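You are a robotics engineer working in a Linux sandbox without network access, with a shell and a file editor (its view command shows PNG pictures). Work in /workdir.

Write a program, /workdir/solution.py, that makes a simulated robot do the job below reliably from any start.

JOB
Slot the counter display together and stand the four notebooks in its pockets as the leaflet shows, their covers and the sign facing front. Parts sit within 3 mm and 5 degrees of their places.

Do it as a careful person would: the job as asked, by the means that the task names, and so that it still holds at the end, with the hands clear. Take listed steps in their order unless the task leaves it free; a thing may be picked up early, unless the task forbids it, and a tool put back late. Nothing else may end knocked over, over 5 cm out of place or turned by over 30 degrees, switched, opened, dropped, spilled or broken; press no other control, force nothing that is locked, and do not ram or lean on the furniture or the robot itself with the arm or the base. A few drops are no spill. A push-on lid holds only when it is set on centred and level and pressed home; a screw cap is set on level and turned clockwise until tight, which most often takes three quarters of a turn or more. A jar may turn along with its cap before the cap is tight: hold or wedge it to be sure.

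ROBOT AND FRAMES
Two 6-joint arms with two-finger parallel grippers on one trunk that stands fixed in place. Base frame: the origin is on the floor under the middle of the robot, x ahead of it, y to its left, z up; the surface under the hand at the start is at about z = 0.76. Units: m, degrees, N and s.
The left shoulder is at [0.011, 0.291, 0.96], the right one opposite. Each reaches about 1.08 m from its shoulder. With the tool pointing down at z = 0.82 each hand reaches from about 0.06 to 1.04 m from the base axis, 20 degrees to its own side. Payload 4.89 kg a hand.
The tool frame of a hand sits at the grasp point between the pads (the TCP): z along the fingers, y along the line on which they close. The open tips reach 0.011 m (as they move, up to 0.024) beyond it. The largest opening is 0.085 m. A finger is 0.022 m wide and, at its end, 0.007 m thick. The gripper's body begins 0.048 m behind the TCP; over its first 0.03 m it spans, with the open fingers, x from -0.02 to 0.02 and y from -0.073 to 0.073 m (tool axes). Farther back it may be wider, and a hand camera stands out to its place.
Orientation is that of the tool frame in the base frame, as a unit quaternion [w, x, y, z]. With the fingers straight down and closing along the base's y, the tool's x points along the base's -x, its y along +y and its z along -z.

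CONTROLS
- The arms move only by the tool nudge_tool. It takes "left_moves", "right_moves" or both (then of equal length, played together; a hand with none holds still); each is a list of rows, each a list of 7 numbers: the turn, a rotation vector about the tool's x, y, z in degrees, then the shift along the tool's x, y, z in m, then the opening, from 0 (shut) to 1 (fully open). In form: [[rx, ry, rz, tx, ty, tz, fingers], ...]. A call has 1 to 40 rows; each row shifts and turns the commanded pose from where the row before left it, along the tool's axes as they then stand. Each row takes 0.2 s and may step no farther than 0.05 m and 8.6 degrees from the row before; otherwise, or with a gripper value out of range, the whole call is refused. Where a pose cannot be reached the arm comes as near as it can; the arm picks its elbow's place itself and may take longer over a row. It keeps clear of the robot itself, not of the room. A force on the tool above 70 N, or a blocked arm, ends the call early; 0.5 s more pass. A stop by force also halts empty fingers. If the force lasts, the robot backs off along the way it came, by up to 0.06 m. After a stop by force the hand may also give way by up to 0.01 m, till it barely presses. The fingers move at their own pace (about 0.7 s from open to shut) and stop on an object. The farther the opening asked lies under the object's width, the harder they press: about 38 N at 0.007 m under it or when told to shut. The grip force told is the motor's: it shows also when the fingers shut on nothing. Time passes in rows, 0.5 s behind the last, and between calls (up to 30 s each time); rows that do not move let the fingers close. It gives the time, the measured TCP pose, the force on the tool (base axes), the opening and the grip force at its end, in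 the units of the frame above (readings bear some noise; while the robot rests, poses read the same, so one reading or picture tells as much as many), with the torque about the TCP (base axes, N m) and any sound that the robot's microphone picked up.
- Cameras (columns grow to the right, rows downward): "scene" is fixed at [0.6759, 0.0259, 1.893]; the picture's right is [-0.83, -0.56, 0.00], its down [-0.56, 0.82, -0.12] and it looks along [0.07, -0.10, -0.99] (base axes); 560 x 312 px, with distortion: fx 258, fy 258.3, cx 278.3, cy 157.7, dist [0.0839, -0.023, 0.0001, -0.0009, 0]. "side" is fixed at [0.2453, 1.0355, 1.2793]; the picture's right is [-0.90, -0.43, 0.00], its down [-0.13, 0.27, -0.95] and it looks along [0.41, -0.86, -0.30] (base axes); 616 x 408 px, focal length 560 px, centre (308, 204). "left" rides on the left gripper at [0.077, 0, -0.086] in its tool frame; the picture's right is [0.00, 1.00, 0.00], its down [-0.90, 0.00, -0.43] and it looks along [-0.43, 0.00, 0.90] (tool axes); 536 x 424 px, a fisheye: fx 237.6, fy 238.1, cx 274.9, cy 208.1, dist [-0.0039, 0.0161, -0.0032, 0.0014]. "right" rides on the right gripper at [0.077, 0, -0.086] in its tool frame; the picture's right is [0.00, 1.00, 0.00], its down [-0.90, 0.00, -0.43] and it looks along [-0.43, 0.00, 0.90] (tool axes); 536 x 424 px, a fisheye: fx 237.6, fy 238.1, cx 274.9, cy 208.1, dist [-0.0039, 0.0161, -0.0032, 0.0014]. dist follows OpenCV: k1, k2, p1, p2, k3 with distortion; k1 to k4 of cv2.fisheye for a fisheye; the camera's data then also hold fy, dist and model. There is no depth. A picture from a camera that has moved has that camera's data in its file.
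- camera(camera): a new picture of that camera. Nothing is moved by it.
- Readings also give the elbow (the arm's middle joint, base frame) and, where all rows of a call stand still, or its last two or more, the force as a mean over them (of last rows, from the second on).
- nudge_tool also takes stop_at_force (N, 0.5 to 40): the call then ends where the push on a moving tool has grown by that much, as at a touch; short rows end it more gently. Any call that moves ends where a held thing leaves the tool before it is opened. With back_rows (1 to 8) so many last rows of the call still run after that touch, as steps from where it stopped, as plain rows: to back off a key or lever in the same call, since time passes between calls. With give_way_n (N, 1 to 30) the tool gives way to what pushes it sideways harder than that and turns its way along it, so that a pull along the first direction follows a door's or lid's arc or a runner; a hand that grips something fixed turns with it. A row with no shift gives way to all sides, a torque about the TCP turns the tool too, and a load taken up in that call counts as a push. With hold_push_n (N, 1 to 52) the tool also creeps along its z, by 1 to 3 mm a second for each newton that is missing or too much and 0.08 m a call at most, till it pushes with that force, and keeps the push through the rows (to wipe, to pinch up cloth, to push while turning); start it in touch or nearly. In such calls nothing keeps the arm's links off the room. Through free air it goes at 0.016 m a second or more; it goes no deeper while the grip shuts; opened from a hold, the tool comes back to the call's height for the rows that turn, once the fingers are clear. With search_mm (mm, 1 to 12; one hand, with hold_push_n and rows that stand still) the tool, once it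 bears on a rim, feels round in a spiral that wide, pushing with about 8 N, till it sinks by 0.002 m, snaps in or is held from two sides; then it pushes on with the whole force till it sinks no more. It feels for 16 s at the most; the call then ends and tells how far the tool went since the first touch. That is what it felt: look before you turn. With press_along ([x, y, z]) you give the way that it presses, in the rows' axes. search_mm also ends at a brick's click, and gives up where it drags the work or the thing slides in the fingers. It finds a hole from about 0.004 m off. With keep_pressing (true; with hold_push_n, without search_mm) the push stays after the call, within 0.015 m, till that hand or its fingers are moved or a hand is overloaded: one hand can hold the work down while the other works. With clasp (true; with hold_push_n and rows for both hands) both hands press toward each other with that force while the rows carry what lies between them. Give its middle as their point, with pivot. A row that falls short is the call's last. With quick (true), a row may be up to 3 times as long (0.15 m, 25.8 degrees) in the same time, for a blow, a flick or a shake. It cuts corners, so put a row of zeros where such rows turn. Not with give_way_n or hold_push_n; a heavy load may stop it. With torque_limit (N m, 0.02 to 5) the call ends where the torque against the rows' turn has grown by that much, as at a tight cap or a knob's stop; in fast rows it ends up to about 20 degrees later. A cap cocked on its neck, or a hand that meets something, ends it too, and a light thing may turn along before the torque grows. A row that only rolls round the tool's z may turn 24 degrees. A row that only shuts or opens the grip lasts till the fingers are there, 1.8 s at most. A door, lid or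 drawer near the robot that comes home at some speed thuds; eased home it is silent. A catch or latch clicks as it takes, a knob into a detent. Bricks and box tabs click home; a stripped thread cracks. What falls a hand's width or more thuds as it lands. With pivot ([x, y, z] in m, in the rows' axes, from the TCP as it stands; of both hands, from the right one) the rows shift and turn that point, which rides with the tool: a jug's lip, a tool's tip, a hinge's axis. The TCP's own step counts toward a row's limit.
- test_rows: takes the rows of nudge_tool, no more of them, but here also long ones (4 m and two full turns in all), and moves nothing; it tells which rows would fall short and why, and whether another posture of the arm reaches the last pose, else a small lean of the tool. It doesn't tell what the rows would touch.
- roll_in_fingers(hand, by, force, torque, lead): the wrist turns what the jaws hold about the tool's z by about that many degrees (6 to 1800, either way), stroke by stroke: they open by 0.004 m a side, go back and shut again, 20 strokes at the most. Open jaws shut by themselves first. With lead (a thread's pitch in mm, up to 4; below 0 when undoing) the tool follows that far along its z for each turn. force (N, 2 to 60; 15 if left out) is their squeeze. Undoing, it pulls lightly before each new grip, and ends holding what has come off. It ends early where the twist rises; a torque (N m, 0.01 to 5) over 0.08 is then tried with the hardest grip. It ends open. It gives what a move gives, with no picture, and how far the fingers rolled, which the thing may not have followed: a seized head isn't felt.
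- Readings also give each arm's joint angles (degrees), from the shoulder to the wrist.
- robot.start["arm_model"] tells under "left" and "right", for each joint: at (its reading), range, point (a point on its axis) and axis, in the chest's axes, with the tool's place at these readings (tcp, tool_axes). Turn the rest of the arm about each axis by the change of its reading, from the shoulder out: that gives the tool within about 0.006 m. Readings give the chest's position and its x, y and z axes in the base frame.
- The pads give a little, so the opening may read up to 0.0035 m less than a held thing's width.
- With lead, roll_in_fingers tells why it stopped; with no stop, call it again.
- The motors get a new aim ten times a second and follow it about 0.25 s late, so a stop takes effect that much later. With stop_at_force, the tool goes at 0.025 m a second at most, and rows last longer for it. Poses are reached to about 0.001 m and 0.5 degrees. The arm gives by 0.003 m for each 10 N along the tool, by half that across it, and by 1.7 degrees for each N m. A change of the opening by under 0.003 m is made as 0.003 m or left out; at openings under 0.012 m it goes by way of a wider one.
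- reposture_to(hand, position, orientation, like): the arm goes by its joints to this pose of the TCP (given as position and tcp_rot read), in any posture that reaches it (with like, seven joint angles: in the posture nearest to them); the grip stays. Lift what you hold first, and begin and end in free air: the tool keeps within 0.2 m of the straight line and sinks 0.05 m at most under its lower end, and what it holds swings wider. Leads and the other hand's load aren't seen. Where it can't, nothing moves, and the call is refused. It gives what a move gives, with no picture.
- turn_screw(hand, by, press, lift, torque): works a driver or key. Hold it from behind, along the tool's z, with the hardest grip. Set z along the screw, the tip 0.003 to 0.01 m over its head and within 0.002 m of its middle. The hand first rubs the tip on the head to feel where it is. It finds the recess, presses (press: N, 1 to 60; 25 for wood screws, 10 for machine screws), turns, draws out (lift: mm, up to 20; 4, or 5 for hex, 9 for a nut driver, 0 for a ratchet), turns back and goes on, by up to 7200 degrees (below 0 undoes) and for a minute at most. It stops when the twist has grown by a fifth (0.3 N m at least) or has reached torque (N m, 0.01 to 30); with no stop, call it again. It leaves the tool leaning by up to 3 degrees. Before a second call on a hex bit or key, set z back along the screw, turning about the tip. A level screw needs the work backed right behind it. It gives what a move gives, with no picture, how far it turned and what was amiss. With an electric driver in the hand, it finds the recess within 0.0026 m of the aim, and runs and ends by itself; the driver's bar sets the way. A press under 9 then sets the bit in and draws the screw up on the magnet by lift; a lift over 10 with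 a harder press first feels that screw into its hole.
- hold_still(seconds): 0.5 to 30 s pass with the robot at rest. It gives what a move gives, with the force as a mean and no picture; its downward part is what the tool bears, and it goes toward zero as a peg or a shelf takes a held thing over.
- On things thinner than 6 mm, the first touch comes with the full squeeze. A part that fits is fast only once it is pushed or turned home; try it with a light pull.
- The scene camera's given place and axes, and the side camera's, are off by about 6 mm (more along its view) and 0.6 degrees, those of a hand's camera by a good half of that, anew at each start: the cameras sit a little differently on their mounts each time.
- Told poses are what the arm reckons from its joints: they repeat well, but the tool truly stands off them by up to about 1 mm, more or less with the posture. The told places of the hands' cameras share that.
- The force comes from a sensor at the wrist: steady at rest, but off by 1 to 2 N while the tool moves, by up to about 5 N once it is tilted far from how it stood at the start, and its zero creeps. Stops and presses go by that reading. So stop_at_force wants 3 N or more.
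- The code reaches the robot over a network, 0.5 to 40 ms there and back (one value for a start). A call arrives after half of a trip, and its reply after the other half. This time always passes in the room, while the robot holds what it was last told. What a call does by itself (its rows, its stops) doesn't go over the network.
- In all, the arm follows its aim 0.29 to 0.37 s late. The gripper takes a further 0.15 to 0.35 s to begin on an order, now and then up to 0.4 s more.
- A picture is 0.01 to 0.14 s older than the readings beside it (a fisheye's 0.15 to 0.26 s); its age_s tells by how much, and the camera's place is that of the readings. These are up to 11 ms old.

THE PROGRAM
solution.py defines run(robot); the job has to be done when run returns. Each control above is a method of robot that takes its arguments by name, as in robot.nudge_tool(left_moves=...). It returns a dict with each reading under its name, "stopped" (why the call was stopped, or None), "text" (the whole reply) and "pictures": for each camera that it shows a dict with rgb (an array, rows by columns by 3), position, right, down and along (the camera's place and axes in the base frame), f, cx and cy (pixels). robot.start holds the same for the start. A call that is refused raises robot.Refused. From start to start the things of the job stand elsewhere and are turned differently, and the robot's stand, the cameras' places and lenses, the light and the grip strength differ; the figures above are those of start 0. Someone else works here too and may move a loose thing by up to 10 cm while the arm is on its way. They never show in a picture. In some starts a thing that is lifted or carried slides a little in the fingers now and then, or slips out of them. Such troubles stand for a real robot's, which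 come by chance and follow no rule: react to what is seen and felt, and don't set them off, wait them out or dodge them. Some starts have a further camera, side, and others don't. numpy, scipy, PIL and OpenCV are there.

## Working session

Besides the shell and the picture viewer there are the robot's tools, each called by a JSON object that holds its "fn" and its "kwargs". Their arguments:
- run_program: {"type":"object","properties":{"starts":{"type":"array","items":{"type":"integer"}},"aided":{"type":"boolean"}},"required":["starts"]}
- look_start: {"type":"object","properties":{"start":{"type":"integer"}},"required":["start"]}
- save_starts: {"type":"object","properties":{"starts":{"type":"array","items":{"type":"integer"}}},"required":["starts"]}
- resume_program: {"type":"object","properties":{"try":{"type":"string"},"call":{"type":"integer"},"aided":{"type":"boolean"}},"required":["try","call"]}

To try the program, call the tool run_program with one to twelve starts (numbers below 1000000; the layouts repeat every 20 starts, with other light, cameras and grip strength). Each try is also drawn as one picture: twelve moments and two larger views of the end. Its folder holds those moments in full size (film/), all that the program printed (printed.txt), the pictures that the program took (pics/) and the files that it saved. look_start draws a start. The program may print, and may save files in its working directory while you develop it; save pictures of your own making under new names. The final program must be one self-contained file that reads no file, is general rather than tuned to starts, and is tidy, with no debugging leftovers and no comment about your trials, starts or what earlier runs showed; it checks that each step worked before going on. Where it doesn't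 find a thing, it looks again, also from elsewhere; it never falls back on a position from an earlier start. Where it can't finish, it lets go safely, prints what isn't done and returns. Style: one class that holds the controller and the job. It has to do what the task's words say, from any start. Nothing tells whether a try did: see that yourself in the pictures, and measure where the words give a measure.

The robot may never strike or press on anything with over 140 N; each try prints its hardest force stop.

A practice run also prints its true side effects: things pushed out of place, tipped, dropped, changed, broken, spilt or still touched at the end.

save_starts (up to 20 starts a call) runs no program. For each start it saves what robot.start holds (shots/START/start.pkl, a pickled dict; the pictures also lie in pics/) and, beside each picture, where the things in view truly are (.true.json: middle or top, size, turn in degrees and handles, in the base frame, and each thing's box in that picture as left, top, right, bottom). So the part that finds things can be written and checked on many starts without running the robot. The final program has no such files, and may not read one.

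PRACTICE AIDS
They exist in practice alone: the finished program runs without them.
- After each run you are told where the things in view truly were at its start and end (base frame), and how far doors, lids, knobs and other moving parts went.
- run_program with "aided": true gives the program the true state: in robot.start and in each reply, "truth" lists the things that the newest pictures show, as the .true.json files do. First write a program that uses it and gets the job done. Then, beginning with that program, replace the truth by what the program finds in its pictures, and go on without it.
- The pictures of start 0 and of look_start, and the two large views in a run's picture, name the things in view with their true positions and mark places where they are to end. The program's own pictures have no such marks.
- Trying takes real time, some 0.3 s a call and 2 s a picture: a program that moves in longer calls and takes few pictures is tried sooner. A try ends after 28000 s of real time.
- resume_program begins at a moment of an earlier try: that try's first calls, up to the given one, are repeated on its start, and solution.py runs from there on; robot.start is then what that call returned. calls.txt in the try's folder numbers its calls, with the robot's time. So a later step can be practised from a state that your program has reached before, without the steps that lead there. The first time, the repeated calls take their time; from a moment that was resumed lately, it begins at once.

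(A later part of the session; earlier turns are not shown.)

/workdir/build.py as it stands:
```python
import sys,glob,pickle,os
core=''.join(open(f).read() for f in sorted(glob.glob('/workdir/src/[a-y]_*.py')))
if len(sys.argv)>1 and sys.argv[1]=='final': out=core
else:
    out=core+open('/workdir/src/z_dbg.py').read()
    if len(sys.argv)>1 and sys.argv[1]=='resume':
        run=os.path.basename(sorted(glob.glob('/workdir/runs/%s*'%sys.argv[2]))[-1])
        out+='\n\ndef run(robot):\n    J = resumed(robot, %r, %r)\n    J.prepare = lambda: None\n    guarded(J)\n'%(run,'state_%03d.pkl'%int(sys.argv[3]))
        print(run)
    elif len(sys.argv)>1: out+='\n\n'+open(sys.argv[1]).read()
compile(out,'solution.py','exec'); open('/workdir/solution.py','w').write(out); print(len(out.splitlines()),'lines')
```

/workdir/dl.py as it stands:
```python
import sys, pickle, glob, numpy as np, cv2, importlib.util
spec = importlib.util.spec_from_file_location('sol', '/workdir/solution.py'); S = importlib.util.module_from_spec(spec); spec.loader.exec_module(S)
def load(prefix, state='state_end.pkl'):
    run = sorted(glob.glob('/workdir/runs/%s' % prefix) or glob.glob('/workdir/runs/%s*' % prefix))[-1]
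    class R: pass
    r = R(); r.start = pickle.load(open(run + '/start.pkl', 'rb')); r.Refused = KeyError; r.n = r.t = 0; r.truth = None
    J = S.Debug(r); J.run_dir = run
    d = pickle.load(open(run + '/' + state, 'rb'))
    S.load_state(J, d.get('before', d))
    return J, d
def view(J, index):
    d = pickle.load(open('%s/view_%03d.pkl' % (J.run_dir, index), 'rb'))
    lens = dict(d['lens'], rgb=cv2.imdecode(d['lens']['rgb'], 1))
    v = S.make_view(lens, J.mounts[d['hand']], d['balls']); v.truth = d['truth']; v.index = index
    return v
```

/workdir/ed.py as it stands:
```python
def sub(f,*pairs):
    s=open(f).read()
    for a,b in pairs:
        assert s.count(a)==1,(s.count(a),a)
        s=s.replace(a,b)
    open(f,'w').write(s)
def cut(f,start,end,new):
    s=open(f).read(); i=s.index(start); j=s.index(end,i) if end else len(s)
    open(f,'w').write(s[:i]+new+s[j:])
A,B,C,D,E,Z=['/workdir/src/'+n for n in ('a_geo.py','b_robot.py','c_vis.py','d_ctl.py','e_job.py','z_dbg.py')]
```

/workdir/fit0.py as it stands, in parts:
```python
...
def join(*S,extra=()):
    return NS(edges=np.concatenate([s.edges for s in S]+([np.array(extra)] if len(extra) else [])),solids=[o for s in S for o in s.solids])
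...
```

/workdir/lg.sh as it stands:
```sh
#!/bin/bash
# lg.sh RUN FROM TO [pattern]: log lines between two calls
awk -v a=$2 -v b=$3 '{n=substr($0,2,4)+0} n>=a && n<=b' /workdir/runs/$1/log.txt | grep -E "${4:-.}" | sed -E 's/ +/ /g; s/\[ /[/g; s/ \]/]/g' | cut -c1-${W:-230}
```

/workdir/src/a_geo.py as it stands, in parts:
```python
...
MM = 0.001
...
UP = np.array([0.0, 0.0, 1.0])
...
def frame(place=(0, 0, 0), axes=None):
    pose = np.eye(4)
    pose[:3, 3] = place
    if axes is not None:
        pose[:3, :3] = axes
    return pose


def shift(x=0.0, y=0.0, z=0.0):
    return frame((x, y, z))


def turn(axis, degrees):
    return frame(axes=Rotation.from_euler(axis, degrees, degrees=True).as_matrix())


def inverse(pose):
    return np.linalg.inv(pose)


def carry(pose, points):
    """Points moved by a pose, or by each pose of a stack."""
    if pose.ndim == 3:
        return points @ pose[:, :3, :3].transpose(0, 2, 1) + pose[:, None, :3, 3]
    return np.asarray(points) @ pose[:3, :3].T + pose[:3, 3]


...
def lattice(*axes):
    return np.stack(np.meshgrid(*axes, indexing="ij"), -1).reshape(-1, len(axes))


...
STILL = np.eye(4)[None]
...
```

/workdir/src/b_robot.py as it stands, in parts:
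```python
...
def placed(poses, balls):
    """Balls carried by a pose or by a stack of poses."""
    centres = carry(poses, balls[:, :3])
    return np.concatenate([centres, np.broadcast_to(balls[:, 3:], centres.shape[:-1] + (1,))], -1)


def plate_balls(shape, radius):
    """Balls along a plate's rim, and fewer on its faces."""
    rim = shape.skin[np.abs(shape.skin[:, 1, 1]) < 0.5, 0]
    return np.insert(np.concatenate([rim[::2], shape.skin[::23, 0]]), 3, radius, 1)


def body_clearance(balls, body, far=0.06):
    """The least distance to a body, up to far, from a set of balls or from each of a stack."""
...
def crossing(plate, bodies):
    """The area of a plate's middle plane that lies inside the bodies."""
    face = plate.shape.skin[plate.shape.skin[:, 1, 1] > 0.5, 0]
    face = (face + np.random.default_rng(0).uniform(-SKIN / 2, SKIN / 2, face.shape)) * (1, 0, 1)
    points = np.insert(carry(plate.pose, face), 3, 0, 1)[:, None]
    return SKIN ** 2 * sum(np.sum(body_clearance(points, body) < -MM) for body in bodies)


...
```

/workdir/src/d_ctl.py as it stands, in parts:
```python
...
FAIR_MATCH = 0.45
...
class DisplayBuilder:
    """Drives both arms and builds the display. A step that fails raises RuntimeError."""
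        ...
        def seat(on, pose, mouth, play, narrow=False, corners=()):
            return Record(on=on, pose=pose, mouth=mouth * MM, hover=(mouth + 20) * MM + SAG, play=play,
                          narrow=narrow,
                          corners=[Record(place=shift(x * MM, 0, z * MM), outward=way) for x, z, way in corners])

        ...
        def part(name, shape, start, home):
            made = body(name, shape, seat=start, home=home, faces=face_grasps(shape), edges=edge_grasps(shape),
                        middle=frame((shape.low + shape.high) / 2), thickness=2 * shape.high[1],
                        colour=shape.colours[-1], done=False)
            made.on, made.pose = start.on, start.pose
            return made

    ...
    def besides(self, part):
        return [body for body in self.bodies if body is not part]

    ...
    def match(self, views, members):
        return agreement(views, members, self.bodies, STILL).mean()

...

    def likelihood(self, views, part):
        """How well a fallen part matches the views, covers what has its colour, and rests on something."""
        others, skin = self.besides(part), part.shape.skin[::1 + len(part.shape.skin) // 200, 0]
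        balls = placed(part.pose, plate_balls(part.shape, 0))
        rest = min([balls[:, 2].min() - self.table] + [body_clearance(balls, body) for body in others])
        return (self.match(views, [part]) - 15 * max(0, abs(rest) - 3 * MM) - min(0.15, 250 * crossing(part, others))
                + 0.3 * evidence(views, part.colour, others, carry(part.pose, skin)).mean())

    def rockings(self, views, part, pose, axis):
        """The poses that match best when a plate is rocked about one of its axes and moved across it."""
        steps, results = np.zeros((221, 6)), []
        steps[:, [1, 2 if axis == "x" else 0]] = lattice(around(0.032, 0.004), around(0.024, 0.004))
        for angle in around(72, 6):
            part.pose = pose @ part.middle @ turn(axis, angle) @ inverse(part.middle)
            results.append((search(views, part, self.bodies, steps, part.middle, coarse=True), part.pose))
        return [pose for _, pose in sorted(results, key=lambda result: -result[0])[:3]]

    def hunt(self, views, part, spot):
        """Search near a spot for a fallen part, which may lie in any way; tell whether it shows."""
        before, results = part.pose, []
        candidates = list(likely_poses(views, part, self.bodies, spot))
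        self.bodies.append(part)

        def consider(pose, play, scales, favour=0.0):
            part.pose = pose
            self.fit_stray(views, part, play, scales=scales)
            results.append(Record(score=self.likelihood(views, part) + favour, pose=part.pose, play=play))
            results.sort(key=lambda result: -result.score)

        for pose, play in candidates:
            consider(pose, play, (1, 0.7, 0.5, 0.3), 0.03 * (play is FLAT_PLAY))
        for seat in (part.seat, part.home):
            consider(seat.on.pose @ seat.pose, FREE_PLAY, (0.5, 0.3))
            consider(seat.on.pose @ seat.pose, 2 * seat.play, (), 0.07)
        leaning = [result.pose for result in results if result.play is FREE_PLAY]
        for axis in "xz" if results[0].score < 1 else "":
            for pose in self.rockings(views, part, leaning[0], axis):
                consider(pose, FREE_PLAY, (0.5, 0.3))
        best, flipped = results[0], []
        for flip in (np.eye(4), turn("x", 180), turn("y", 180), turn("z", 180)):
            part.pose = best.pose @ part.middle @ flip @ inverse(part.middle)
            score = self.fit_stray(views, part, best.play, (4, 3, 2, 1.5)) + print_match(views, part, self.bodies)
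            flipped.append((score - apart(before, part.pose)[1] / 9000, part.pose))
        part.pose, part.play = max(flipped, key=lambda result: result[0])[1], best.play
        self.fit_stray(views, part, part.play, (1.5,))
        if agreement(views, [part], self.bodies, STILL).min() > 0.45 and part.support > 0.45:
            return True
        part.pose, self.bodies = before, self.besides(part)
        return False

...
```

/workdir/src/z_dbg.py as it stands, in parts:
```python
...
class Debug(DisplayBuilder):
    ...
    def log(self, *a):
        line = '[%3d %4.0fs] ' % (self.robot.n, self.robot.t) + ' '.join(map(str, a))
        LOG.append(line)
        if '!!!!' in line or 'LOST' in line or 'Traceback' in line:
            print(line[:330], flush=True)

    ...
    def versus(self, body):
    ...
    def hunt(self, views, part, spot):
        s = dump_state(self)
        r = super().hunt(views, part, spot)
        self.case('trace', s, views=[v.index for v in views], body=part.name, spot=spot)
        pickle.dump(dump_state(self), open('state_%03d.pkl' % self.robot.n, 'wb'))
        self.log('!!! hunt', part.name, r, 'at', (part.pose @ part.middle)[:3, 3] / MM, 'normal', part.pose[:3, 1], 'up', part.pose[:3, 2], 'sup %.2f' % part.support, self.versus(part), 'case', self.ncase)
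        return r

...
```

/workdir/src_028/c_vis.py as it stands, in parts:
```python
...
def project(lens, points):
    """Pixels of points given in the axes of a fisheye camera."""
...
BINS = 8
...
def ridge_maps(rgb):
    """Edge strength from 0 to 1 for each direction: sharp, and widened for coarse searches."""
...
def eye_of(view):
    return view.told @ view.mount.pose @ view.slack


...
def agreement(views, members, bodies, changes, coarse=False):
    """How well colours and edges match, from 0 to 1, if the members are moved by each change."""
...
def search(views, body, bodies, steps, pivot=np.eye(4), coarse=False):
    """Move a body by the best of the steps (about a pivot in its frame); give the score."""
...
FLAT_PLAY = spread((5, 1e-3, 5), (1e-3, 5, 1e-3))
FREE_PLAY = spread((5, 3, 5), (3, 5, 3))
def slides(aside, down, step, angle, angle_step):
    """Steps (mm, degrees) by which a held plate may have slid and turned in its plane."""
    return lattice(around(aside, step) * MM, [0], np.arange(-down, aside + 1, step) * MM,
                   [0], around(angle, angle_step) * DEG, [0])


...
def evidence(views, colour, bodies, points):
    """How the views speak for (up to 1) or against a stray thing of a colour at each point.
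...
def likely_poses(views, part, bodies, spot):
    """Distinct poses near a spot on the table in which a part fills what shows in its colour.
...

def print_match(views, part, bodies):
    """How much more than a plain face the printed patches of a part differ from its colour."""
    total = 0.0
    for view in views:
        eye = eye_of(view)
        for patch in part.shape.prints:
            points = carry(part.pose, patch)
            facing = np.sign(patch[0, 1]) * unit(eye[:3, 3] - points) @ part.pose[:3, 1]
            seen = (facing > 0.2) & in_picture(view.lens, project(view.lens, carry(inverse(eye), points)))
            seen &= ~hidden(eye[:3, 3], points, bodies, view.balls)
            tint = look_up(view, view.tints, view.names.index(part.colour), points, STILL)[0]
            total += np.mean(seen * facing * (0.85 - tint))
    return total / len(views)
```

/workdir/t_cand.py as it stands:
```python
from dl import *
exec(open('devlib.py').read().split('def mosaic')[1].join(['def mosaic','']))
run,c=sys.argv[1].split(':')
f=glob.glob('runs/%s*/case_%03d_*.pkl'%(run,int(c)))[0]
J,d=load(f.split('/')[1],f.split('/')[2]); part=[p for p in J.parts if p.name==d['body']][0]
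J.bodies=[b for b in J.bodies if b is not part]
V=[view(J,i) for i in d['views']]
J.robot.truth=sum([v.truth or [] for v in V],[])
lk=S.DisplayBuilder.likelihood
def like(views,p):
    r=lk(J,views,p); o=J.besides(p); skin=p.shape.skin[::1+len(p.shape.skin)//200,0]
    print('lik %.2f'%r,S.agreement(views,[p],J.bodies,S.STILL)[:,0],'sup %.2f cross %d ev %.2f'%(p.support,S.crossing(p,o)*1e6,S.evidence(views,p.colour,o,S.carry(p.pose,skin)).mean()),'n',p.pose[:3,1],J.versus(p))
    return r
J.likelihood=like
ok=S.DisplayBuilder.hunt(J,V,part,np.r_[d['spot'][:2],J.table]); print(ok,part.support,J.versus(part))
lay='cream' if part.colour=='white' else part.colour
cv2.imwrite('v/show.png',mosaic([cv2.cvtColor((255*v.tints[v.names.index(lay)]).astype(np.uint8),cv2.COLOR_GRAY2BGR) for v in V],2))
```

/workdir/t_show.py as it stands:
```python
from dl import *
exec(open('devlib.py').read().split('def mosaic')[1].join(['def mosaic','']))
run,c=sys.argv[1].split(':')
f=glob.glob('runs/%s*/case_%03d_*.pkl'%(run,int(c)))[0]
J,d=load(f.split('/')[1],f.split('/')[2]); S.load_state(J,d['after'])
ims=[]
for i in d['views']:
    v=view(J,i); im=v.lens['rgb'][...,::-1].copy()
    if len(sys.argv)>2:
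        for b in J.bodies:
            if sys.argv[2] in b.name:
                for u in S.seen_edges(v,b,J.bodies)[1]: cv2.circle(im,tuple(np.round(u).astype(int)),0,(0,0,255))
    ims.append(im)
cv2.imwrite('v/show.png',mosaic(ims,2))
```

```bash
cd /workdir && cp -r src src_031 && cat > /tmp/e1.py <<'EOF'
from ed import *
sub(C,('''def print_match(views''','''def outlined_poses(views, part, spot):
    """Distinct poses, flat on the table near a spot, in which the views show a part's outline."""
    step, size, border = 2 * MM, 300, 85
    line = step * (np.arange(size + 2 * border) - size / 2 - border)
    plane = spot + lattice(line, line, [part.thickness]).reshape(len(line), len(line), 3)
    pixels = [project(view.lens, carry(inverse(eye_of(view)), plane)).astype(np.float32) for view in views]
    ridges = np.median([ridge_maps(cv2.remap(view.image, where, None, cv2.INTER_LINEAR))[1]
                        for view, where in zip(views, pixels)], 0)
    ridges -= [cv2.blur(layer, (21, 21)) for layer in ridges]
    outline, scores = part.shape.edges[part.shape.edges[:, 3, 1] > 0.5][::2], []
    poses = [turn("z", yaw) @ turn("x", 90) @ inverse(part.middle) for yaw in range(0, 360, 3)]
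    for pose in poses:
        cells = np.rint(carry(pose, outline[:, 0]) / step).astype(int) + border
        ways = outline[:, 1] @ pose[:3, :3].T
        layers = np.round(np.arctan2(-ways[:, 1], ways[:, 0]) / np.pi * BINS).astype(int) % BINS
        scores.append(sum(ridges[layer, x:x + size, y:y + size] for layer, (x, y, _) in zip(layers, cells)))
    scores = np.array(scores)
    for _ in range(3):
        index, x, y = np.unravel_index(scores.argmax(), scores.shape)
        yield frame(plane[x + border, y + border] - part.thickness / 2 * UP) @ poses[index], FLAT_PLAY
        scores[:, max(0, x - 12):x + 12, max(0, y - 12):y + 12] = 0


def print_match(views'''))
cut(D,'    def likelihood(','    def rockings(','''    def likelihood(self, views, part):
        """How well a fallen part matches the views, covers what has its colour, and rests on something."""
        others, skin = self.besides(part), part.shape.skin[::1 + len(part.shape.skin) // 200, 0]
        balls = placed(part.pose, plate_balls(part.shape, 0))
        rest = min([balls[:, 2].min() - self.table] + [body_clearance(balls, body) for body in others])
        return (self.match(views, [part]) - 15 * np.clip(abs(rest) - 3 * MM, 0, 0.02) - 120 * crossing(part, others)
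                + 0.3 * evidence(views, part.colour, others, carry(part.pose, skin)).mean())

    def shows(self, views, part):
        return agreement(views, [part], self.bodies, STILL).min() > FAIR_MATCH and part.support > FAIR_MATCH

''')
sub(D,('''        candidates = list(likely_poses(views, part, self.bodies, spot))
''','''        candidates = [*likely_poses(views, part, self.bodies, spot), *outlined_poses(views, part, spot)]
'''),
('''            results.append(Record(score=self.likelihood(views, part) + favour, pose=part.pose, play=play))
''','''            score = self.likelihood(views, part) + 0.25 * self.shows(views, part) + favour
            results.append(Record(score=score, pose=part.pose, play=play))
'''),
('''            consider(seat.on.pose @ seat.pose, FREE_PLAY, (0.5, 0.3))
''','''            consider(seat.on.pose @ seat.pose, FREE_PLAY, (0.5, 0.3))
            part.pose = seat.on.pose @ seat.pose @ shift(z=0.04)
            search(views, part, self.bodies, slides(28, 40, 4, 32, 4), part.middle, coarse=True)
            consider(part.pose, FREE_PLAY, (0.5, 0.3))
'''),
('results[0].score < 1 else','results[0].score < 1.25 else'),
('''        if agreement(views, [part], self.bodies, STILL).min() > 0.45 and part.support > 0.45:
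            return True
''','''        if self.shows(views, part) and self.likelihood(views, part) > 0.25:
            return True
'''))
EOF
python3 /tmp/e1.py && python3 build.py && (python3 t_cand.py 030_start41:43 | sed -n '13,15p;$p' > /tmp/o1.txt &  python3 t_cand.py 030_start41:44 | tail -30 > /tmp/o2.txt; wait; cat /tmp/o1.txt; echo; cat /tmp/o2.txt)
```

```text
2565 lines
lik 0.67 [0.99 0.64] sup 0.78 cross 0 ev -0.49 n [ 0. -0.  1.] vs truth [ 0.59  0.3  -1.08] yaw 0.3 tilt 90
lik -0.56 [0.47 0.65] sup 0.66 cross 8975 ev -0.08 n [0. 0. 1.] vs truth [280.33 -17.59  -1.08] yaw 1.9 tilt 90
lik -0.78 [0.   0.76] sup 0.79 cross 9275 ev -0.07 n [-0.  0.  1.] vs truth [280.34   3.69  -1.08] yaw 1.8 tilt 90
True 0.7832851341066289 vs truth [ 0.59  0.3  -1.08] yaw 0.3 tilt 90

lik 0.41 [0.51 0.28] sup 0.29 cross 0 ev 0.04 n [-0. -0. -1.] vs truth [-219.3   210.85   -1.08] yaw 1.9 tilt 90
lik 0.43 [0.51 0.31] sup 0.28 cross 0 ev 0.08 n [ 0. -0.  1.] vs truth [-219.27  208.3    -1.08] yaw 1.9 tilt 90
lik 0.41 [0.51 0.28] sup 0.28 cross 0 ev 0.05 n [-0. -0. -1.] vs truth [-219.27  212.29   -1.1 ] yaw 1.9 tilt 90
lik 0.43 [0.51 0.3 ] sup 0.27 cross 0 ev 0.07 n [-0. -0. -1.] vs truth [-219.2   216.23   -1.08] yaw 1.8 tilt 90
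lik 0.29 [0.73 0.38] sup 0.41 cross 0 ev 0.12 n [-0.2  -0.05 -0.98] vs truth [ 82.11 198.15 252.5 ] yaw -32.8 tilt 90
lik 0.30 [0.78 0.33] sup 0.40 cross 0 ev 0.13 n [-0.19 -0.03 -0.98] vs truth [ 61.66 183.6  257.49] yaw -11.2 tilt 90
lik 0.33 [0.81 0.3 ] sup 0.33 cross 0 ev 0.27 n [-0.03 -0.12 -0.99] vs truth [-12.54 202.85 259.57] yaw -5.1 tilt 90
lik 0.31 [0.75 0.42] sup 0.37 cross 0 ev 0.08 n [-0.2  -0.03 -0.98] vs truth [ 79.92 209.38 253.82] yaw -32.6 tilt 90
lik 0.31 [0.84 0.3 ] sup 0.41 cross 0 ev 0.13 n [-0.08  0.01  1.  ] vs truth [-13.02 198.41 263.48] yaw -1.1 tilt 90
lik 0.29 [0.87 0.25] sup 0.28 cross 0 ev 0.10 n [-0.1  -0.11 -0.99] vs truth [ 20.13 192.98 256.35] yaw 23.2 tilt 90
lik 0.31 [0.82 0.27] sup 0.33 cross 0 ev 0.19 n [-0.23 -0.06  0.97] vs truth [-21.58 202.82 272.82] yaw 1.7 tilt 90
lik 0.25 [0.72 0.33] sup 0.32 cross 0 ev 0.07 n [ 0.29 -0.01  0.96] vs truth [ 89.26 216.27 246.77] yaw -30.2 tilt 90
lik 0.75 [0.99 0.74] sup 0.75 cross 0 ev -0.39 n [0. 0. 1.] vs truth [ 1.43  0.11 -1.08] yaw 0.2 tilt 90
lik 0.67 [0.99 0.57] sup 0.60 cross 0 ev -0.38 n [0. 0. 1.] vs truth [ 1.44  0.16 -1.08] yaw 0.2 tilt 90
lik 0.63 [0.99 0.5 ] sup 0.51 cross 0 ev -0.38 n [0. 0. 1.] vs truth [  1.03 -13.15  -1.08] yaw 0.2 tilt 90
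lik 0.13 [0.4  0.22] sup 0.26 cross 0 ev -0.58 n [ 1.   -0.04 -0.02] vs truth [116.82 323.99  41.37] yaw -0.5 tilt 90
lik 0.21 [0.94 0.23] sup 0.28 cross 0 ev -0.27 n [ 1.   -0.03  0.02] vs truth [119.97 324.61 100.18] yaw 0.4 tilt 90
lik 0.12 [0.36 0.19] sup 0.27 cross 0 ev -0.52 n [ 1.   -0.03 -0.01] vs truth [116.82 323.26  31.2 ] yaw 0.5 tilt 90
lik 0.13 [0.28 0.39] sup 0.36 cross 0 ev -0.69 n [ 1.   -0.02  0.08] vs truth [201.66  -3.17  53.77] yaw 1.0 tilt 90
lik 0.23 [0.76 0.37] sup 0.39 cross 0 ev -0.51 n [ 0.99  0.02 -0.15] vs truth [205.07  -7.09 109.67] yaw 2.9 tilt 90
lik 0.14 [0.22 0.46] sup 0.40 cross 0 ev -0.67 n [ 1.   -0.    0.03] vs truth [202.69  -3.5   43.81] yaw 1.8 tilt 90
lik 0.33 [0.81 0.3 ] sup 0.32 cross 0 ev 0.25 n [-0.06 -0.12 -0.99] vs truth [-13.47 202.75 259.7 ] yaw -4.8 tilt 90
lik 0.33 [0.83 0.28] sup 0.30 cross 0 ev 0.23 n [ 0.05 -0.12 -0.99] vs truth [ -5.63 202.39 259.65] yaw -7.8 tilt 90
lik 0.17 [0.74 0.26] sup 0.28 cross 0 ev -0.11 n [-0.43 -0.04 -0.9 ] vs truth [-14.12 202.16 249.77] yaw -7.8 tilt 90
lik 0.33 [0.8  0.29] sup 0.34 cross 0 ev 0.26 n [-0.01 -0.11 -0.99] vs truth [-11.84 198.21 260.88] yaw -5.5 tilt 90
lik 0.34 [0.85 0.28] sup 0.34 cross 0 ev 0.24 n [-0.03 -0.03 -1.  ] vs truth [ -9.97 203.85 265.4 ] yaw -4.8 tilt 90
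lik 0.28 [0.81 0.24] sup 0.26 cross 0 ev 0.17 n [-0.02  0.08 -1.  ] vs truth [-13.21 200.84 279.16] yaw -6.1 tilt 90
lik 0.75 [0.99 0.74] sup 0.75 cross 0 ev -0.39 n [0. 0. 1.] vs truth [ 1.43  0.1  -1.08] yaw 0.2 tilt 90
True 0.7494998147061598 vs truth [ 1.43  0.1  -1.08] yaw 0.2 tilt 90
```

```bash
cd /workdir && cat > t_hall.py <<'EOF'
from dl import *
import time
cv2.setNumThreads(1)
F=sorted(glob.glob('runs/*/case_*_trace.pkl'))
k,n=int(sys.argv[1]),int(sys.argv[2])
if len(sys.argv)>3: F=[f for f in F if any(a in f for a in sys.argv[3:])]
for f in F[k::n]:
    run,c=f.split('/')[1:]
    J,d=load(run,c); part=[p for p in J.parts if p.name==d['body']][0]
    J.bodies=[b for b in J.bodies if b is not part]
    V=[view(J,i) for i in d['views']]; t=time.time()
    ok=S.DisplayBuilder.hunt(J,V,part,np.r_[d['spot'][:2],J.table]); t=time.time()-t
    J.robot.truth=sum([v.truth or [] for v in V],[])
    print(run,c[5:8],part.name,ok,S.agreement(V,[part],J.bodies,S.STILL)[:,0],'sup %.2f'%part.support,'lik %.2f'%J.likelihood(V,part),'cross %d'%(1e6*S.crossing(part,J.besides(part))),'n',part.pose[:3,1],J.versus(part),'%.0fs'%t,flush=True)
EOF
export OMP_NUM_THREADS=1 OPENBLAS_NUM_THREADS=1; (python3 t_hall.py 0 2 > /tmp/h0.txt 2>&1 &  python3 t_hall.py 1 2 > /tmp/h1.txt 2>&1; wait); sort /tmp/h0.txt /tmp/h1.txt | sed -E 's/ +/ /g; s/\[ /[/g; s/ \]/]/g'
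```

```text
Still running in the background as job /tmp/bash_jobs.1000/5dbfd4d5276c (pid 10499).
```

```bash
cd /workdir && python3 - <<'EOF'
import glob,re,numpy as np
for f in sorted(glob.glob('runs/0[23]*/log.txt')):
    L=open(f).read().split('\n'); part=None
    for i,l in enumerate(L):
        if '=== MOVE' in l: part=l.split('MOVE ')[1].split(' to ')[0]
        if '!!! tip_up' in l:
            hand=l.split('tip_up ')[1].split()[0]; F=[]
            for m in L[i+1:i+40]:
                if '=== MOVE' in m: break
                if ' arc ' in m and ' arc '+hand not in m: F.append(np.array(m.split('[')[2].split(']')[0].split(),float))
            depth=6; out=[]
            for k,v in enumerate(F):
                p=np.linalg.norm(v); out.append('%.0f@%.1f(%d°)'%(p,depth,np.degrees(np.arctan2(v[2],np.hypot(*v[:2]))))); depth+=(10-p)*0.5
            print(f[5:17],part,' '.join(out))
EOF
grep -n "TIP_CORNERS =" -B2 -A3 src/b_robot.py; grep -n "def finger_tip" -A6 src/b_robot.py
```

```text
022_start9/l green notebook 
023_start9/l left cheek 
023_start9/l left cheek 
023_start9/l left cheek 
023_start9/l tall panel 
023_start9/l tall panel 
023_start9/l tall panel 
024_start13/ red notebook 
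024_start13/ red notebook 
024_start13/ red notebook 
024_start13/ red notebook 
027_start9/l tall panel 7@6.0(0°) 9@7.4(1°) 11@7.9(14°) 10@7.6(25°) 11@7.6(34°) 11@7.2(45°) 11@6.7(55°) 11@6.4(66°) 12@5.7(74°)
027_start9/l sign 6@6.0(-2°) 7@7.8(0°) 1@9.4(16°)
027_start9/l sign 7@6.0(-3°) 7@7.4(0°) 1@9.0(30°)
027_start9/l sign 6@6.0(-4°) 10@7.8(0°) 12@8.0(12°) 2@6.9(-20°)
030_start41/ low panel 6@6.0(2°) 8@8.0(8°) 13@9.1(17°) 10@7.4(27°) 18@7.2(37°) 13@3.0(44°) 14@1.6(54°) 1@-0.5(0°)
030_start42/ orange notebook 7@6.0(7°) 8@7.4(2°) 9@8.4(12°) 8@9.1(28°) 14@10.1(32°) 11@7.9(44°) 14@7.3(55°) 17@5.5(63°) 16@2.0(72°)
030_start42/ orange notebook 7@6.0(1°) 8@7.3(-4°) 9@8.3(10°) 9@8.6(22°) 12@9.3(33°) 12@8.2(44°) 14@7.2(54°) 16@5.0(61°) 16@2.2(74°)
030_start42/ orange notebook 7@6.0(0°) 8@7.7(-1°) 10@8.9(8°) 7@9.0(20°) 15@10.7(33°) 11@8.1(39°) 13@7.8(53°) 14@6.2(63°) 18@4.1(72°)
030_start42/ orange notebook 
030_start42/ orange notebook 6@6.0(6°) 9@7.8(0°) 7@8.4(9°) 9@10.0(17°) 15@10.4(30°) 9@8.0(37°) 14@8.7(53°) 14@6.8(59°) 16@4.5(69°)
12-
13-
14:TIP_CORNERS = lattice((-0.011, 0.011), (-0.0075, 0.0075), [finger_tip(0)])
15-
16-
17-@lru_cache(maxsize=None)
9:def finger_tip(gap):
10-    """How far the finger tips reach beyond the TCP at this opening."""
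11-    return -0.033 + np.sqrt(0.0575 ** 2 - (gap / 2 - 0.0057) ** 2)
12-
13-
14-TIP_CORNERS = lattice((-0.011, 0.011), (-0.0075, 0.0075), [finger_tip(0)])
15-
```

```bash
cd /workdir && W=200 ./lg.sh 027_start9 0 2000 '!!!|===|arc|touch_down|take|draw_out|MOVED' | tail -60; ls runs/027_start9/state_*; cat x26.py
```

```text
[243 701s] arc right [1.5 -8.9 0.3] 
[243 701s] arc left [-2.2 9.3 1.2] 
[244 704s] arc right [1.8 -10.2 2.6] 
[244 704s] arc left [-3.2 11. 1.1] 
[245 706s] arc right [1.9 -8.8 4.2] 
[245 706s] arc left [-3.4 9.5 1.5] 
[246 709s] arc right [1.2 -8.9 6.1] 
[246 709s] arc left [-3.3 9.8 1.5] 
[247 712s] arc right [1.5 -7.4 7.8] 
[247 712s] arc left [-2.6 9.8 2.] 
[248 714s] arc right [1.2 -5.9 8.8] 
[248 714s] arc left [-2.4 6. 0.2] 
[249 717s] arc right [0.6 -4.5 10.4] 
[249 717s] arc left [-0.6 6.8 -0.7] 
[250 719s] arc right [-0.9 -3. 11.3] 
[250 719s] arc left [-2.4 6.4 -0.1] 
[251 721s] take left faces F [0. 0.4 -0.8] [-1. -3. 11.1]
[261 755s] !!! hand_over from left
[265 768s] take right faces F [-2. 1. -2.5] [-0.1 0.6 0.4]
[277 809s] !!! hand_over from right
[284 829s] take left faces F [0.1 -0.1 -1.7] [-1.3 0.2 -2.9]
[309 888s] !!! RESCUED tall panel
[325 937s] === MOVE sign to panel rack left x 0 z 0 lean 0 flip 0 cost 0.23
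[336 967s] !!! hunt sign True at [399.35 -28.43 760.47] normal [-0. 0. 1.] up [-1. 0.01 -0.] sup 0.84 vs truth [0.35 -0.43 -1.53] yaw 0.3 tilt 90 case 55
[336 967s] !!! tip_up left along [1. -0.01 0.] cost 0.36 final False
[341 998s] touch_down left [0.14 0.39 -0.29] [0.5 0.5 -0.8]
[346 1026s] touch_down right [-0.71 0.09 1.42] [-0.7 1.2 -0.2]
[348 1031s] arc right [6.3 0.3 -0.3] 
[348 1031s] arc left [-6.5 0.4 -1.] 
[349 1033s] arc right [6.8 0.2 0.1] 
[349 1033s] arc left [-7.2 0.5 -0.6] 
[350 1036s] arc right [-1.3 0.4 0.4] 
[350 1036s] arc left [-0.5 1.2 1.3] 
[350 1036s] !!! FAIL RuntimeError('the sign does not swing up')
[350 1036s] === MOVE sign to panel rack None x 0 z -225 lean 180 flip 0 cost inf
[368 1085s] !!! hunt sign True at [384.21 -29.8 760.48] normal [-0. -0. 1.] up [-1. 0.05 -0.] sup 0.87 vs truth [0.21 -0.8 -1.52] yaw 0.0 tilt 90 case 56
[368 1085s] !!! tip_up left along [1. -0.05 0.] cost 0.39 final False
[373 1115s] touch_down left [0.02 -0.09 0.71] [0.3 0.6 -0.6]
[378 1143s] touch_down right [-0.5 0.57 1.59] [-0.5 0.1 0.]
[380 1148s] arc right [7.1 -0.4 -0.4] 
[380 1148s] arc left [-7. 0.9 -0.6] 
[381 1150s] arc right [6.8 -0.2 -0.1] 
[381 1150s] arc left [-6.7 1.3 -0.4] 
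[382 1153s] arc right [-0.4 0.3 0.3] 
[382 1153s] arc left [-0.2 0.7 0.5] 
[382 1153s] !!! FAIL RuntimeError('the sign does not swing up')
[382 1153s] === MOVE sign to panel rack None x 0 z -225 lean 180 flip 0 cost inf
[395 1193s] !!! hunt sign True at [365.7 -29.11 760.48] normal [0. -0. 1.] up [-1. 0.07 0.] sup 0.86 vs truth [-0.3 -0.11 -1.52] yaw -0.1 tilt 90 case 57
[395 1193s] !!! tip_up right along [-1. 0.07 0.] cost 0.43 final False
[403 1241s] touch_down right [0.36 -0.15 1.01] [-0.6 0.3 0.2]
[408 1273s] touch_down left [-0.47 -0.2 0.01] [-0.9 1.1 -0.4]
[410 1279s] arc left [-6.2 1.5 -0.5] 
[410 1279s] arc right [4.3 -0.1 -0.3] 
[411 1282s] arc left [-9.6 1.4 0.] 
[411 1282s] arc right [8.6 -0.6 -0.3] 
[412 1284s] arc left [-11.6 1.8 2.5] 
[412 1284s] arc right [9.7 -0.6 -0.5] 
[413 1287s] arc left [-0.8 1.4 -0.6] 
[413 1287s] arc right [-0.1 0.2 -0.2] 
[413 1287s] !!! FAIL RuntimeError('the sign does not swing up')
runs/027_start9/state_046.pkl
runs/027_start9/state_059.pkl
runs/027_start9/state_069.pkl
runs/027_start9/state_084.pkl
runs/027_start9/state_092.pkl
runs/027_start9/state_144.pkl
runs/027_start9/state_156.pkl
runs/027_start9/state_163.pkl
runs/027_start9/state_211.pkl
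runs/027_start9/state_229.pkl
runs/027_start9/state_261.pkl
runs/027_start9/state_277.pkl
runs/027_start9/state_325.pkl
runs/027_start9/state_336.pkl
runs/027_start9/state_350.pkl
runs/027_start9/state_368.pkl
runs/027_start9/state_382.pkl
runs/027_start9/state_395.pkl
def run(robot):
    r = robot.hold_still(seconds=0.5)
    print({k: v for k, v in r.items() if 'position' in k or 'force' in k})
    for c in ('left', 'right', 'scene'):
        r = robot.camera(camera=c)
        print(c, [t for t in r['truth'] if 'low' in t['name']])
```

```bash
cat /tmp/bash_jobs.1000/5dbfd4d5276c/stdout | sed -E 's/_start/s/; s/notebook/nb/; s/vs truth //; s/ yaw [-0-9.]+//; s/ n \[[^]]*\]//' | cut -c1-130
```

```text
021s14 012 green nb True [0.85 0.71] sup 0.77 lik 0.96 cross 0 [0.36 -0.94 -2.11] tilt 90 14s
021s14 015 purple nb True [0.92 0.74] sup 0.75 lik 1.05 cross 0 [-0.65 -0.57 -0.57] tilt 90 13s
021s14 018 left cheek True [0.97 0.6] sup 0.65 lik 1.02 cross 0 [0.27 -0.93 -1.61] tilt 90 13s
021s14 021 low panel True [0.99 0.77] sup 0.91 lik 1.15 cross 0 [0.18 -0.3 -1.6] tilt 90 15s
021s14 024 medium panel True [1. 0.71] sup 0.66 lik 1.14 cross 0 [1.4 -0.25 -3.61] tilt 90 16s
021s9 012 green nb True [0.8 0.72] sup 0.80 lik 0.91 cross 0 [0.22 -0.04 -1.95] tilt 90 16s
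021s9 015 purple nb True [0.92 0.77] sup 0.83 lik 1.08 cross 0 [-0.6 -0.55 -1.95] tilt 90 13s
021s9 018 left cheek True [0.97 0.62] sup 0.73 lik 1.05 cross 0 [0.32 -0.14 -1.47] tilt 90 13s
021s9 021 low panel True [0.99 0.71] sup 0.85 lik 1.14 cross 0 [-0.08 -0. -1.46] tilt 90 15s
021s9 024 medium panel True [1. 0.74] sup 0.73 lik 1.15 cross 0 [1.48 -0.22 -3.47] tilt 89 14s
022s9 015 green nb True [0.8 0.7] sup 0.72 lik 0.89 cross 0 [-0.67 -0.03 -2.01] tilt 90 16s
022s9 028 left cheek True [0.97 0.6] sup 0.76 lik 1.03 cross 0 [0.52 -0.6 -1.51] tilt 90 14s
022s9 033 left cheek True [0.98 0.59] sup 0.71 lik 1.03 cross 0 [0.46 -0.07 -1.51] tilt 90 12s
022s9 039 medium panel True [1. 0.77] sup 0.86 lik 1.17 cross 0 [0.24 0.1 -1.5] tilt 90 15s
022s9 043 medium panel True [1. 0.74] sup 0.82 lik 1.16 cross 0 [0.02 -0.03 -1.5] tilt 90 16s
023s9 016 left cheek True [0.98 0.6] sup 0.76 lik 1.04 cross 0 [-0.1 0.15 -1.34] tilt 90 14s
023s9 020 left cheek True [0.97 0.62] sup 0.77 lik 1.04 cross 0 [0.05 -0.05 -1.34] tilt 90 14s
023s9 024 left cheek True [0.97 0.6] sup 0.69 lik 1.04 cross 0 [0.32 -0.77 -1.34] tilt 90 14s
023s9 029 medium panel True [1. 0.76] sup 0.88 lik 1.17 cross 0 [0.68 0.02 -1.33] tilt 90 15s
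023s9 040 tall panel True [1. 0.72] sup 0.85 lik 1.15 cross 0 [-0.06 -0.38 -1.33] tilt 90 16s
023s9 042 tall panel True [1. 0.72] sup 0.83 lik 1.15 cross 0 [0.43 0.17 -1.34] tilt 90 16s
023s9 044 tall panel True [1. 0.72] sup 0.82 lik 1.14 cross 0 [-0.43 -0.21 -1.34] tilt 90 16s
023s9 048 sign True [0.99 0.82] sup 0.88 lik 1.19 cross 0 [0.5 -0.18 -1.13] tilt 89 16s
023s9 051 sign True [1. 0.8] sup 0.91 lik 1.18 cross 0 [0.52 -0.42 -1.28] tilt 89 16s
023s9 054 sign True [1. 0.8] sup 0.90 lik 1.18 cross 0 [0.54 -0.48 -1.27] tilt 89 16s
024s11 030 right cheek True [0.89 0.63] sup 0.68 lik 0.97 cross 0 [1.26 0.35 -0.42] tilt 90 16s
024s11 033 right cheek True [0.94 0.63] sup 0.76 lik 1.01 cross 0 [0.18 -0.8 0.59] tilt 90 16s
024s11 036 right cheek True [0.95 0.72] sup 0.82 lik 1.05 cross 0 [0.84 0.64 -0.27] tilt 90 14s
024s11 039 right cheek True [0.96 0.77] sup 0.88 lik 1.07 cross 0 [0.44 -0.47 -0.14] tilt 90 15s
024s11 042 right cheek True [0.95 0.72] sup 0.80 lik 1.07 cross 0 [0.89 -0.03 0.09] tilt 90 15s
024s11 045 right cheek False [0.32 0.14] sup 0.35 lik -0.03 cross 0 [-46.54 -32.45 65.65] tilt 90 15s
024s11 048 right cheek True [0.94 0.71] sup 0.81 lik 1.03 cross 0 [1.03 0.95 -0.23] tilt 90 14s
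024s11 051 right cheek True [0.96 0.76] sup 0.87 lik 1.08 cross 0 [0.73 -0.46 -0.28] tilt 90 12s
024s11 054 right cheek True [0.95 0.73] sup 0.83 lik 1.07 cross 0 [0.82 -0.35 -0.4] tilt 90 14s
024s11 057 right cheek True [0.93 0.63] sup 0.77 lik 1.01 cross 0 [0.28 -0.59 0.37] tilt 90 15s
024s11 060 right cheek True [0.94 0.73] sup 0.81 lik 1.04 cross 0 [1.23 0.88 -0.49] tilt 90 14s
024s11 063 right cheek True [0.96 0.76] sup 0.88 lik 1.07 cross 0 [0.55 -0.46 -0.17] tilt 90 13s
024s11 066 right cheek True [0.95 0.72] sup 0.81 lik 1.06 cross 0 [0.59 -0.43 0.3] tilt 90 14s
024s11 069 right cheek True [0.94 0.63] sup 0.74 lik 1.02 cross 0 [0.18 -0.79 0.27] tilt 90 15s
024s11 072 right cheek True [0.95 0.71] sup 0.83 lik 1.04 cross 0 [1.07 0.66 -0.25] tilt 90 14s
024s11 075 right cheek True [0.97 0.76] sup 0.86 lik 1.07 cross 0 [0.82 -0.55 -0.59] tilt 90 14s
024s13 066 red nb True [0.74 0.67] sup 0.78 lik 0.78 cross 0 [-1.83 0.56 1.16] tilt 90 14s
024s13 070 red nb True [0.93 0.81] sup 0.60 lik 1.11 cross 0 [-1.41 -2.73 -2.28] tilt 90 11s
024s13 074 red nb True [0.93 0.82] sup 0.60 lik 1.12 cross 0 [-0.74 -2.34 -2.28] tilt 90 12s
024s13 078 red nb True [0.93 0.82] sup 0.52 lik 1.11 cross 0 [-1.45 -2.03 -2.28] tilt 90 11s
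024s13 082 red nb True [0.93 0.81] sup 0.66 lik 1.11 cross 0 [-1.26 -1.69 -2.29] tilt 90 11s
024s19 022 middle cheek True [0.94 0.6] sup 0.65 lik 1.01 cross 0 [0.49 0.45 0.61] tilt 103 12s
024s3 040 medium panel True [0.99 0.76] sup 0.70 lik 1.12 cross 0 [-0.86 -0.26 0.01] tilt 31 13s
024s3 044 medium panel True [1. 0.82] sup 0.90 lik 1.10 cross 0 [-0.54 -0.17 0.24] tilt 31 15s
024s3 048 medium panel True [0.99 0.79] sup 0.77 lik 1.12 cross 0 [-0.04 -0.03 -0.21] tilt 31 13s
024s3 052 medium panel True [1. 0.83] sup 0.88 lik 1.10 cross 0 [0. -0.1 -0.89] tilt 30 15s
024s3 057 medium panel True [1. 0.78] sup 0.81 lik 1.14 cross 0 [-1.24 0.04 -0.45] tilt 38 14s
027s9 016 left cheek True [0.94 0.7] sup 0.79 lik 1.05 cross 0 [-0.15 0.21 0.49] tilt 79 11s
027s9 021 left cheek True [0.96 0.62] sup 0.72 lik 1.01 cross 0 [-0.55 -0.35 -1.53] tilt 90 13s
027s9 033 medium panel True [1. 0.76] sup 0.89 lik 1.17 cross 0 [0.44 0.15 -1.53] tilt 90 13s
027s9 043 tall panel True [1. 0.69] sup 0.82 lik 1.13 cross 0 [-0.34 -0.44 -1.55] tilt 90 14s
027s9 055 sign True [1. 0.81] sup 0.85 lik 1.19 cross 0 [0.36 -0.43 -1.52] tilt 90 13s
027s9 056 sign True [1. 0.8] sup 0.87 lik 1.20 cross 0 [0.22 -0.8 -1.54] tilt 90 14s
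027s9 057 sign True [1. 0.81] sup 0.86 lik 1.20 cross 0 [-0.3 -0.11 -1.52] tilt 90 14s
028s37 055 tall panel True [0.93 0.77] sup 0.81 lik 0.98 cross 0 [-0.43 0.36 0.16] tilt 1 13s
028s37 059 tall panel True [0.91 0.8] sup 0.87 lik 1.01 cross 0 [-1.25 0.38 0.53] tilt 2 12s
030s40 024 right cheek True [0.87 0.68] sup 0.83 lik 0.89 cross 0 [-0.18 -0.05 -0.71] tilt 0 13s
030s40 032 low panel True [0.93 0.74] sup 0.85 lik 1.04 cross 0 [-0.52 -0.38 -0.47] tilt 0 12s
030s40 055 green nb True [0.73 0.57] sup 0.76 lik 0.36 cross 0 [-0.81 0.16 -0.53] tilt 90 14s
030s40 058 green nb False [0.07 0.1] sup 0.57 lik -0.40 cross 0 [-3.1 99.17 149.8] tilt 90 13s
030s40 061 green nb False [0.14 0.27] sup 0.40 lik -0.32 cross 0 [-3.1 99.17 149.8] tilt 90 13s
030s40 064 green nb False [0.1 0.2] sup 0.47 lik -0.41 cross 0 [-3.1 99.17 149.8] tilt 90 11s
030s40 068 green nb True [0.73 0.56] sup 0.77 lik 0.36 cross 0 [-0.66 0.31 -0.65] tilt 90 14s
030s40 071 green nb False [0.07 0.09] sup 0.44 lik -0.40 cross 0 [-3.1 99.17 149.8] tilt 90 12s
030s40 074 green nb False [0.13 0.26] sup 0.57 lik -0.33 cross 0 [-3.1 99.17 149.8] tilt 90 11s
030s40 077 green nb False [0.11 0.21] sup 0.52 lik -0.41 cross 0 [-3.1 99.17 149.8] tilt 90 12s
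030s40 081 green nb True [0.73 0.55] sup 0.77 lik 0.36 cross 0 [-0.6 0.44 -0.66] tilt 90 13s
030s40 105 orange nb True [0.61 0.69] sup 0.81 lik 0.48 cross 0 [-0.74 -0.56 -0.81] tilt 18 13s
030s40 108 orange nb True [0.73 0.62] sup 0.77 lik 0.59 cross 375 [10.92 -1.66 0.17] tilt 18 12s
030s40 112 orange nb True [0.66 0.58] sup 0.55 lik 0.42 cross 300 [9.36 4.61 3.01] tilt 18 12s
030s40 121 sign True [0.92 0.75] sup 0.81 lik 1.05 cross 0 [-0.29 -0.6 -1.34] tilt 46 12s
030s41 021 middle cheek True [0.92 0.58] sup 0.67 lik 0.84 cross 0 [0.55 0.49 -1.13] tilt 1 14s
030s41 036 low panel True [0.99 0.7] sup 0.82 lik 0.77 cross 0 [0.24 0.21 -1.09] tilt 90 13s
030s41 040 low panel True [0.99 0.77] sup 0.83 lik 0.82 cross 0 [0.46 0.63 -1.08] tilt 90 14s
030s41 043 low panel True [0.99 0.64] sup 0.78 lik 0.67 cross 0 [0.59 0.3 -1.08] tilt 90 13s
030s41 044 low panel True [0.99 0.74] sup 0.75 lik 0.75 cross 0 [1.43 0.1 -1.08] tilt 90 13s
030s41 054 low panel True [0.99 0.66] sup 0.68 lik 0.95 cross 0 [202.94 -4.55 83.5] tilt 90 15s
030s41 059 low panel True [0.99 0.55] sup 0.58 lik 0.96 cross 25 [202.66 -5.57 68.03] tilt 90 16s
030s41 064 low panel True [0.99 0.53] sup 0.56 lik 1.00 cross 0 [202.39 -5.64 80.61] tilt 90 15s
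030s42 021 middle cheek False [0.31 0.14] sup 0.27 lik -0.26 cross 0 [24.22 32.1 57.2] tilt 0 13s
030s42 024 middle cheek False [0.15 0.13] sup 0.11 lik -0.41 cross 0 [24.22 32.1 57.2] tilt 0 13s
030s42 027 middle cheek False [0.15 0.14] sup 0.20 lik -0.38 cross 0 [24.22 32.1 57.2] tilt 0 13s
030s42 030 middle cheek True [0.91 0.45] sup 0.69 lik 0.90 cross 0 [-1. 1.21 -1.88] tilt 90 13s
030s42 036 middle cheek True [0.96 0.63] sup 0.76 lik 1.03 cross 0 [0.37 1.58 -1.15] tilt 90 12s
030s42 047 right cheek True [0.92 0.52] sup 0.64 lik 0.83 cross 0 [-0.04 0.77 -1.05] tilt 0 14s
030s42 058 medium panel True [0.98 0.67] sup 0.65 lik 1.08 cross 0 [-0.4 1.54 -1.63] tilt 0 13s
030s42 077 sign True [0.86 0.71] sup 0.66 lik 0.94 cross 0 [-0.48 0.26 -0.06] tilt 3 16s
030s42 086 sign True [0.88 0.69] sup 0.66 lik 0.97 cross 0 [0.66 0.02 -0.31] tilt 3 17s
030s42 095 sign True [0.88 0.7] sup 0.65 lik 0.96 cross 0 [0.66 -0.01 -0.24] tilt 3 16s
030s42 104 sign True [0.87 0.71] sup 0.65 lik 0.92 cross 0 [-0.25 0.18 -0.23] tilt 3 16s
030s42 119 green nb False [0.09 0.11] sup 0.50 lik -0.44 cross 0 [0.33 -1.18 171.] tilt 0 12s
030s42 120 green nb True [0.92 0.76] sup 0.90 lik 1.06 cross 0 [1. -0.51 -1.07] tilt 0 11s
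030s42 140 orange nb True [0.73 0.73] sup 0.80 lik 0.83 cross 0 [0.31 1.59 -1.64] tilt 90 13s
030s42 144 orange nb True [0.84 0.75] sup 0.82 lik 0.96 cross 0 [0.67 0.97 -1.65] tilt 90 13s
030s42 148 orange nb True [0.83 0.77] sup 0.84 lik 0.96 cross 0 [0.4 0.88 -1.65] tilt 90 13s
030s42 152 orange nb True [0.84 0.74] sup 0.85 lik 0.95 cross 0 [-0.02 0.64 -1.65] tilt 90 14s
030s42 155 orange nb True [0.84 0.74] sup 0.77 lik 0.96 cross 0 [0.64 0.91 -1.65] tilt 90 13s
030s43 020 middle cheek True [0.92 0.63] sup 0.76 lik 1.00 cross 0 [0.9 -0.02 -3.34] tilt 43 12s
030s43 036 medium panel True [1. 0.82] sup 0.80 lik 1.11 cross 0 [0.48 0.06 -1.4] tilt 90 12s
030s43 039 medium panel True [1. 0.84] sup 0.87 lik 1.20 cross 0 [-0.08 0.16 -1.56] tilt 90 13s
030s43 056 tall panel True [0.99 0.71] sup 0.82 lik 1.08 cross 0 [-0.24 0.6 -0.25] tilt 1 12s
```

```bash
cd /workdir && W=200 ./lg.sh 030_start42 60 200 '!!!|===|take|draw_out|MOVED'; W=200 ./lg.sh 030_start42 520 620 '!!!|===|take|draw_out|MOVED'; python3 t_show.py 030_start42:21; cp v/show.png v/a.png; python3 t_show.py 030_start42:119
```

```text
[64 162s] === MOVE middle cheek to base right x 12 z -7 lean 0 flip 0 cost 0.14
[74 186s] !!! DROP middle cheek lift 0.94 [-42.44 -228.12 114.54]
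[76 189s] !!! FAIL RuntimeError('the middle cheek left the fingers')
[76 189s] === MOVE middle cheek to base right x 6 z -15 lean 0 flip 0 cost 0.08
[89 223s] !!! hunt middle cheek False at [758.22 -307.9 873.2] normal [0.61 0.79 -0.01] up [0. 0.01 1.] sup 0.29 vs truth [24.22 32.1 57.2] yaw -0.4 tilt 0 case 21
[103 274s] !!! hunt middle cheek False at [758.22 -307.9 873.2] normal [0.61 0.79 -0.01] up [0. 0.01 1.] sup 0.11 vs truth [24.22 32.1 57.2] yaw -0.4 tilt 0 case 24
[117 329s] !!! hunt middle cheek False at [758.22 -307.9 873.2] normal [0.61 0.79 -0.01] up [0. 0.01 1.] sup 0.20 vs truth [24.22 32.1 57.2] yaw -0.4 tilt 0 case 27
[131 381s] !!! hunt middle cheek True at [856.13 -381.97 803.94] normal [0.64 0.77 0.] up [0.77 -0.64 -0.01] sup 0.68 vs truth [-0.87 1.03 -2.06] yaw -19.5 tilt 90 case 30
[132 401s] take right faces F [0.7 -0.5 -0.2] [0.4 -0.3 0.4]
[142 448s] draw_out True dF [-0.4 0.5 -0.5]
[142 448s] !!! hand_over from right
[148 466s] take left faces F [1.4 -1.2 1.5] [1.2 -0.7 -0.1]
[161 510s] !!! FAIL RuntimeError('the middle cheek left the fingers')
[161 510s] === MOVE middle cheek to base right x 6 z -15 lean 15 flip 0 cost 0.20
[178 556s] !!! hunt middle cheek True at [581.37 -233.42 760.85] normal [-0. -0. -1.] up [0.45 -0.89 -0.] sup 0.76 vs truth [0.37 1.58 -1.15] yaw -37.2 tilt 90 case 36
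[178 556s] take left edges F [0.8 -0.5 0.] [0.5 -0.2 -0.9]
[187 595s] draw_out True dF [-0.5 0. 0.1]
[187 595s] !!! hand_over from left
[193 608s] take right faces F [1.5 -1.3 1.5] [1.3 -0.6 -0.2]
[540 1598s] === MOVE green notebook to base right x 0 z -7 lean 0 flip 1 cost 0.09
[553 1635s] !!! DROP green notebook carry 0.45 [-224.59 -346.29 244.19]
[555 1638s] !!! FAIL RuntimeError('the green notebook left the fingers')
[555 1638s] === MOVE green notebook to base right x 0 z 0 lean 0 flip 1 cost 0.09
[568 1676s] !!! hunt green notebook False at [576.33 -425.18 1004.] normal [0.99 -0.12 -0.01] up [0.01 -0. 1.] sup 0.50 vs truth [0.33 -1.18 171.] yaw 1.4 tilt 0 case 119
[582 1730s] !!! hunt green notebook True at [577. -424.51 831.93] normal [0.99 -0.12 -0.] up [-0. -0. 1.] sup 0.90 vs truth [1. -0.51 -1.07] yaw 1.0 tilt 0 case 120
[583 1748s] take right faces F [0.8 -1. -0.6] [0.8 -0.2 0.4]
[591 1774s] draw_out True dF [0.8 -0.4 -0.7]
[607 1811s] === MOVE red notebook to base right x 0 z -11 lean 0 flip 1 cost 0.10
```

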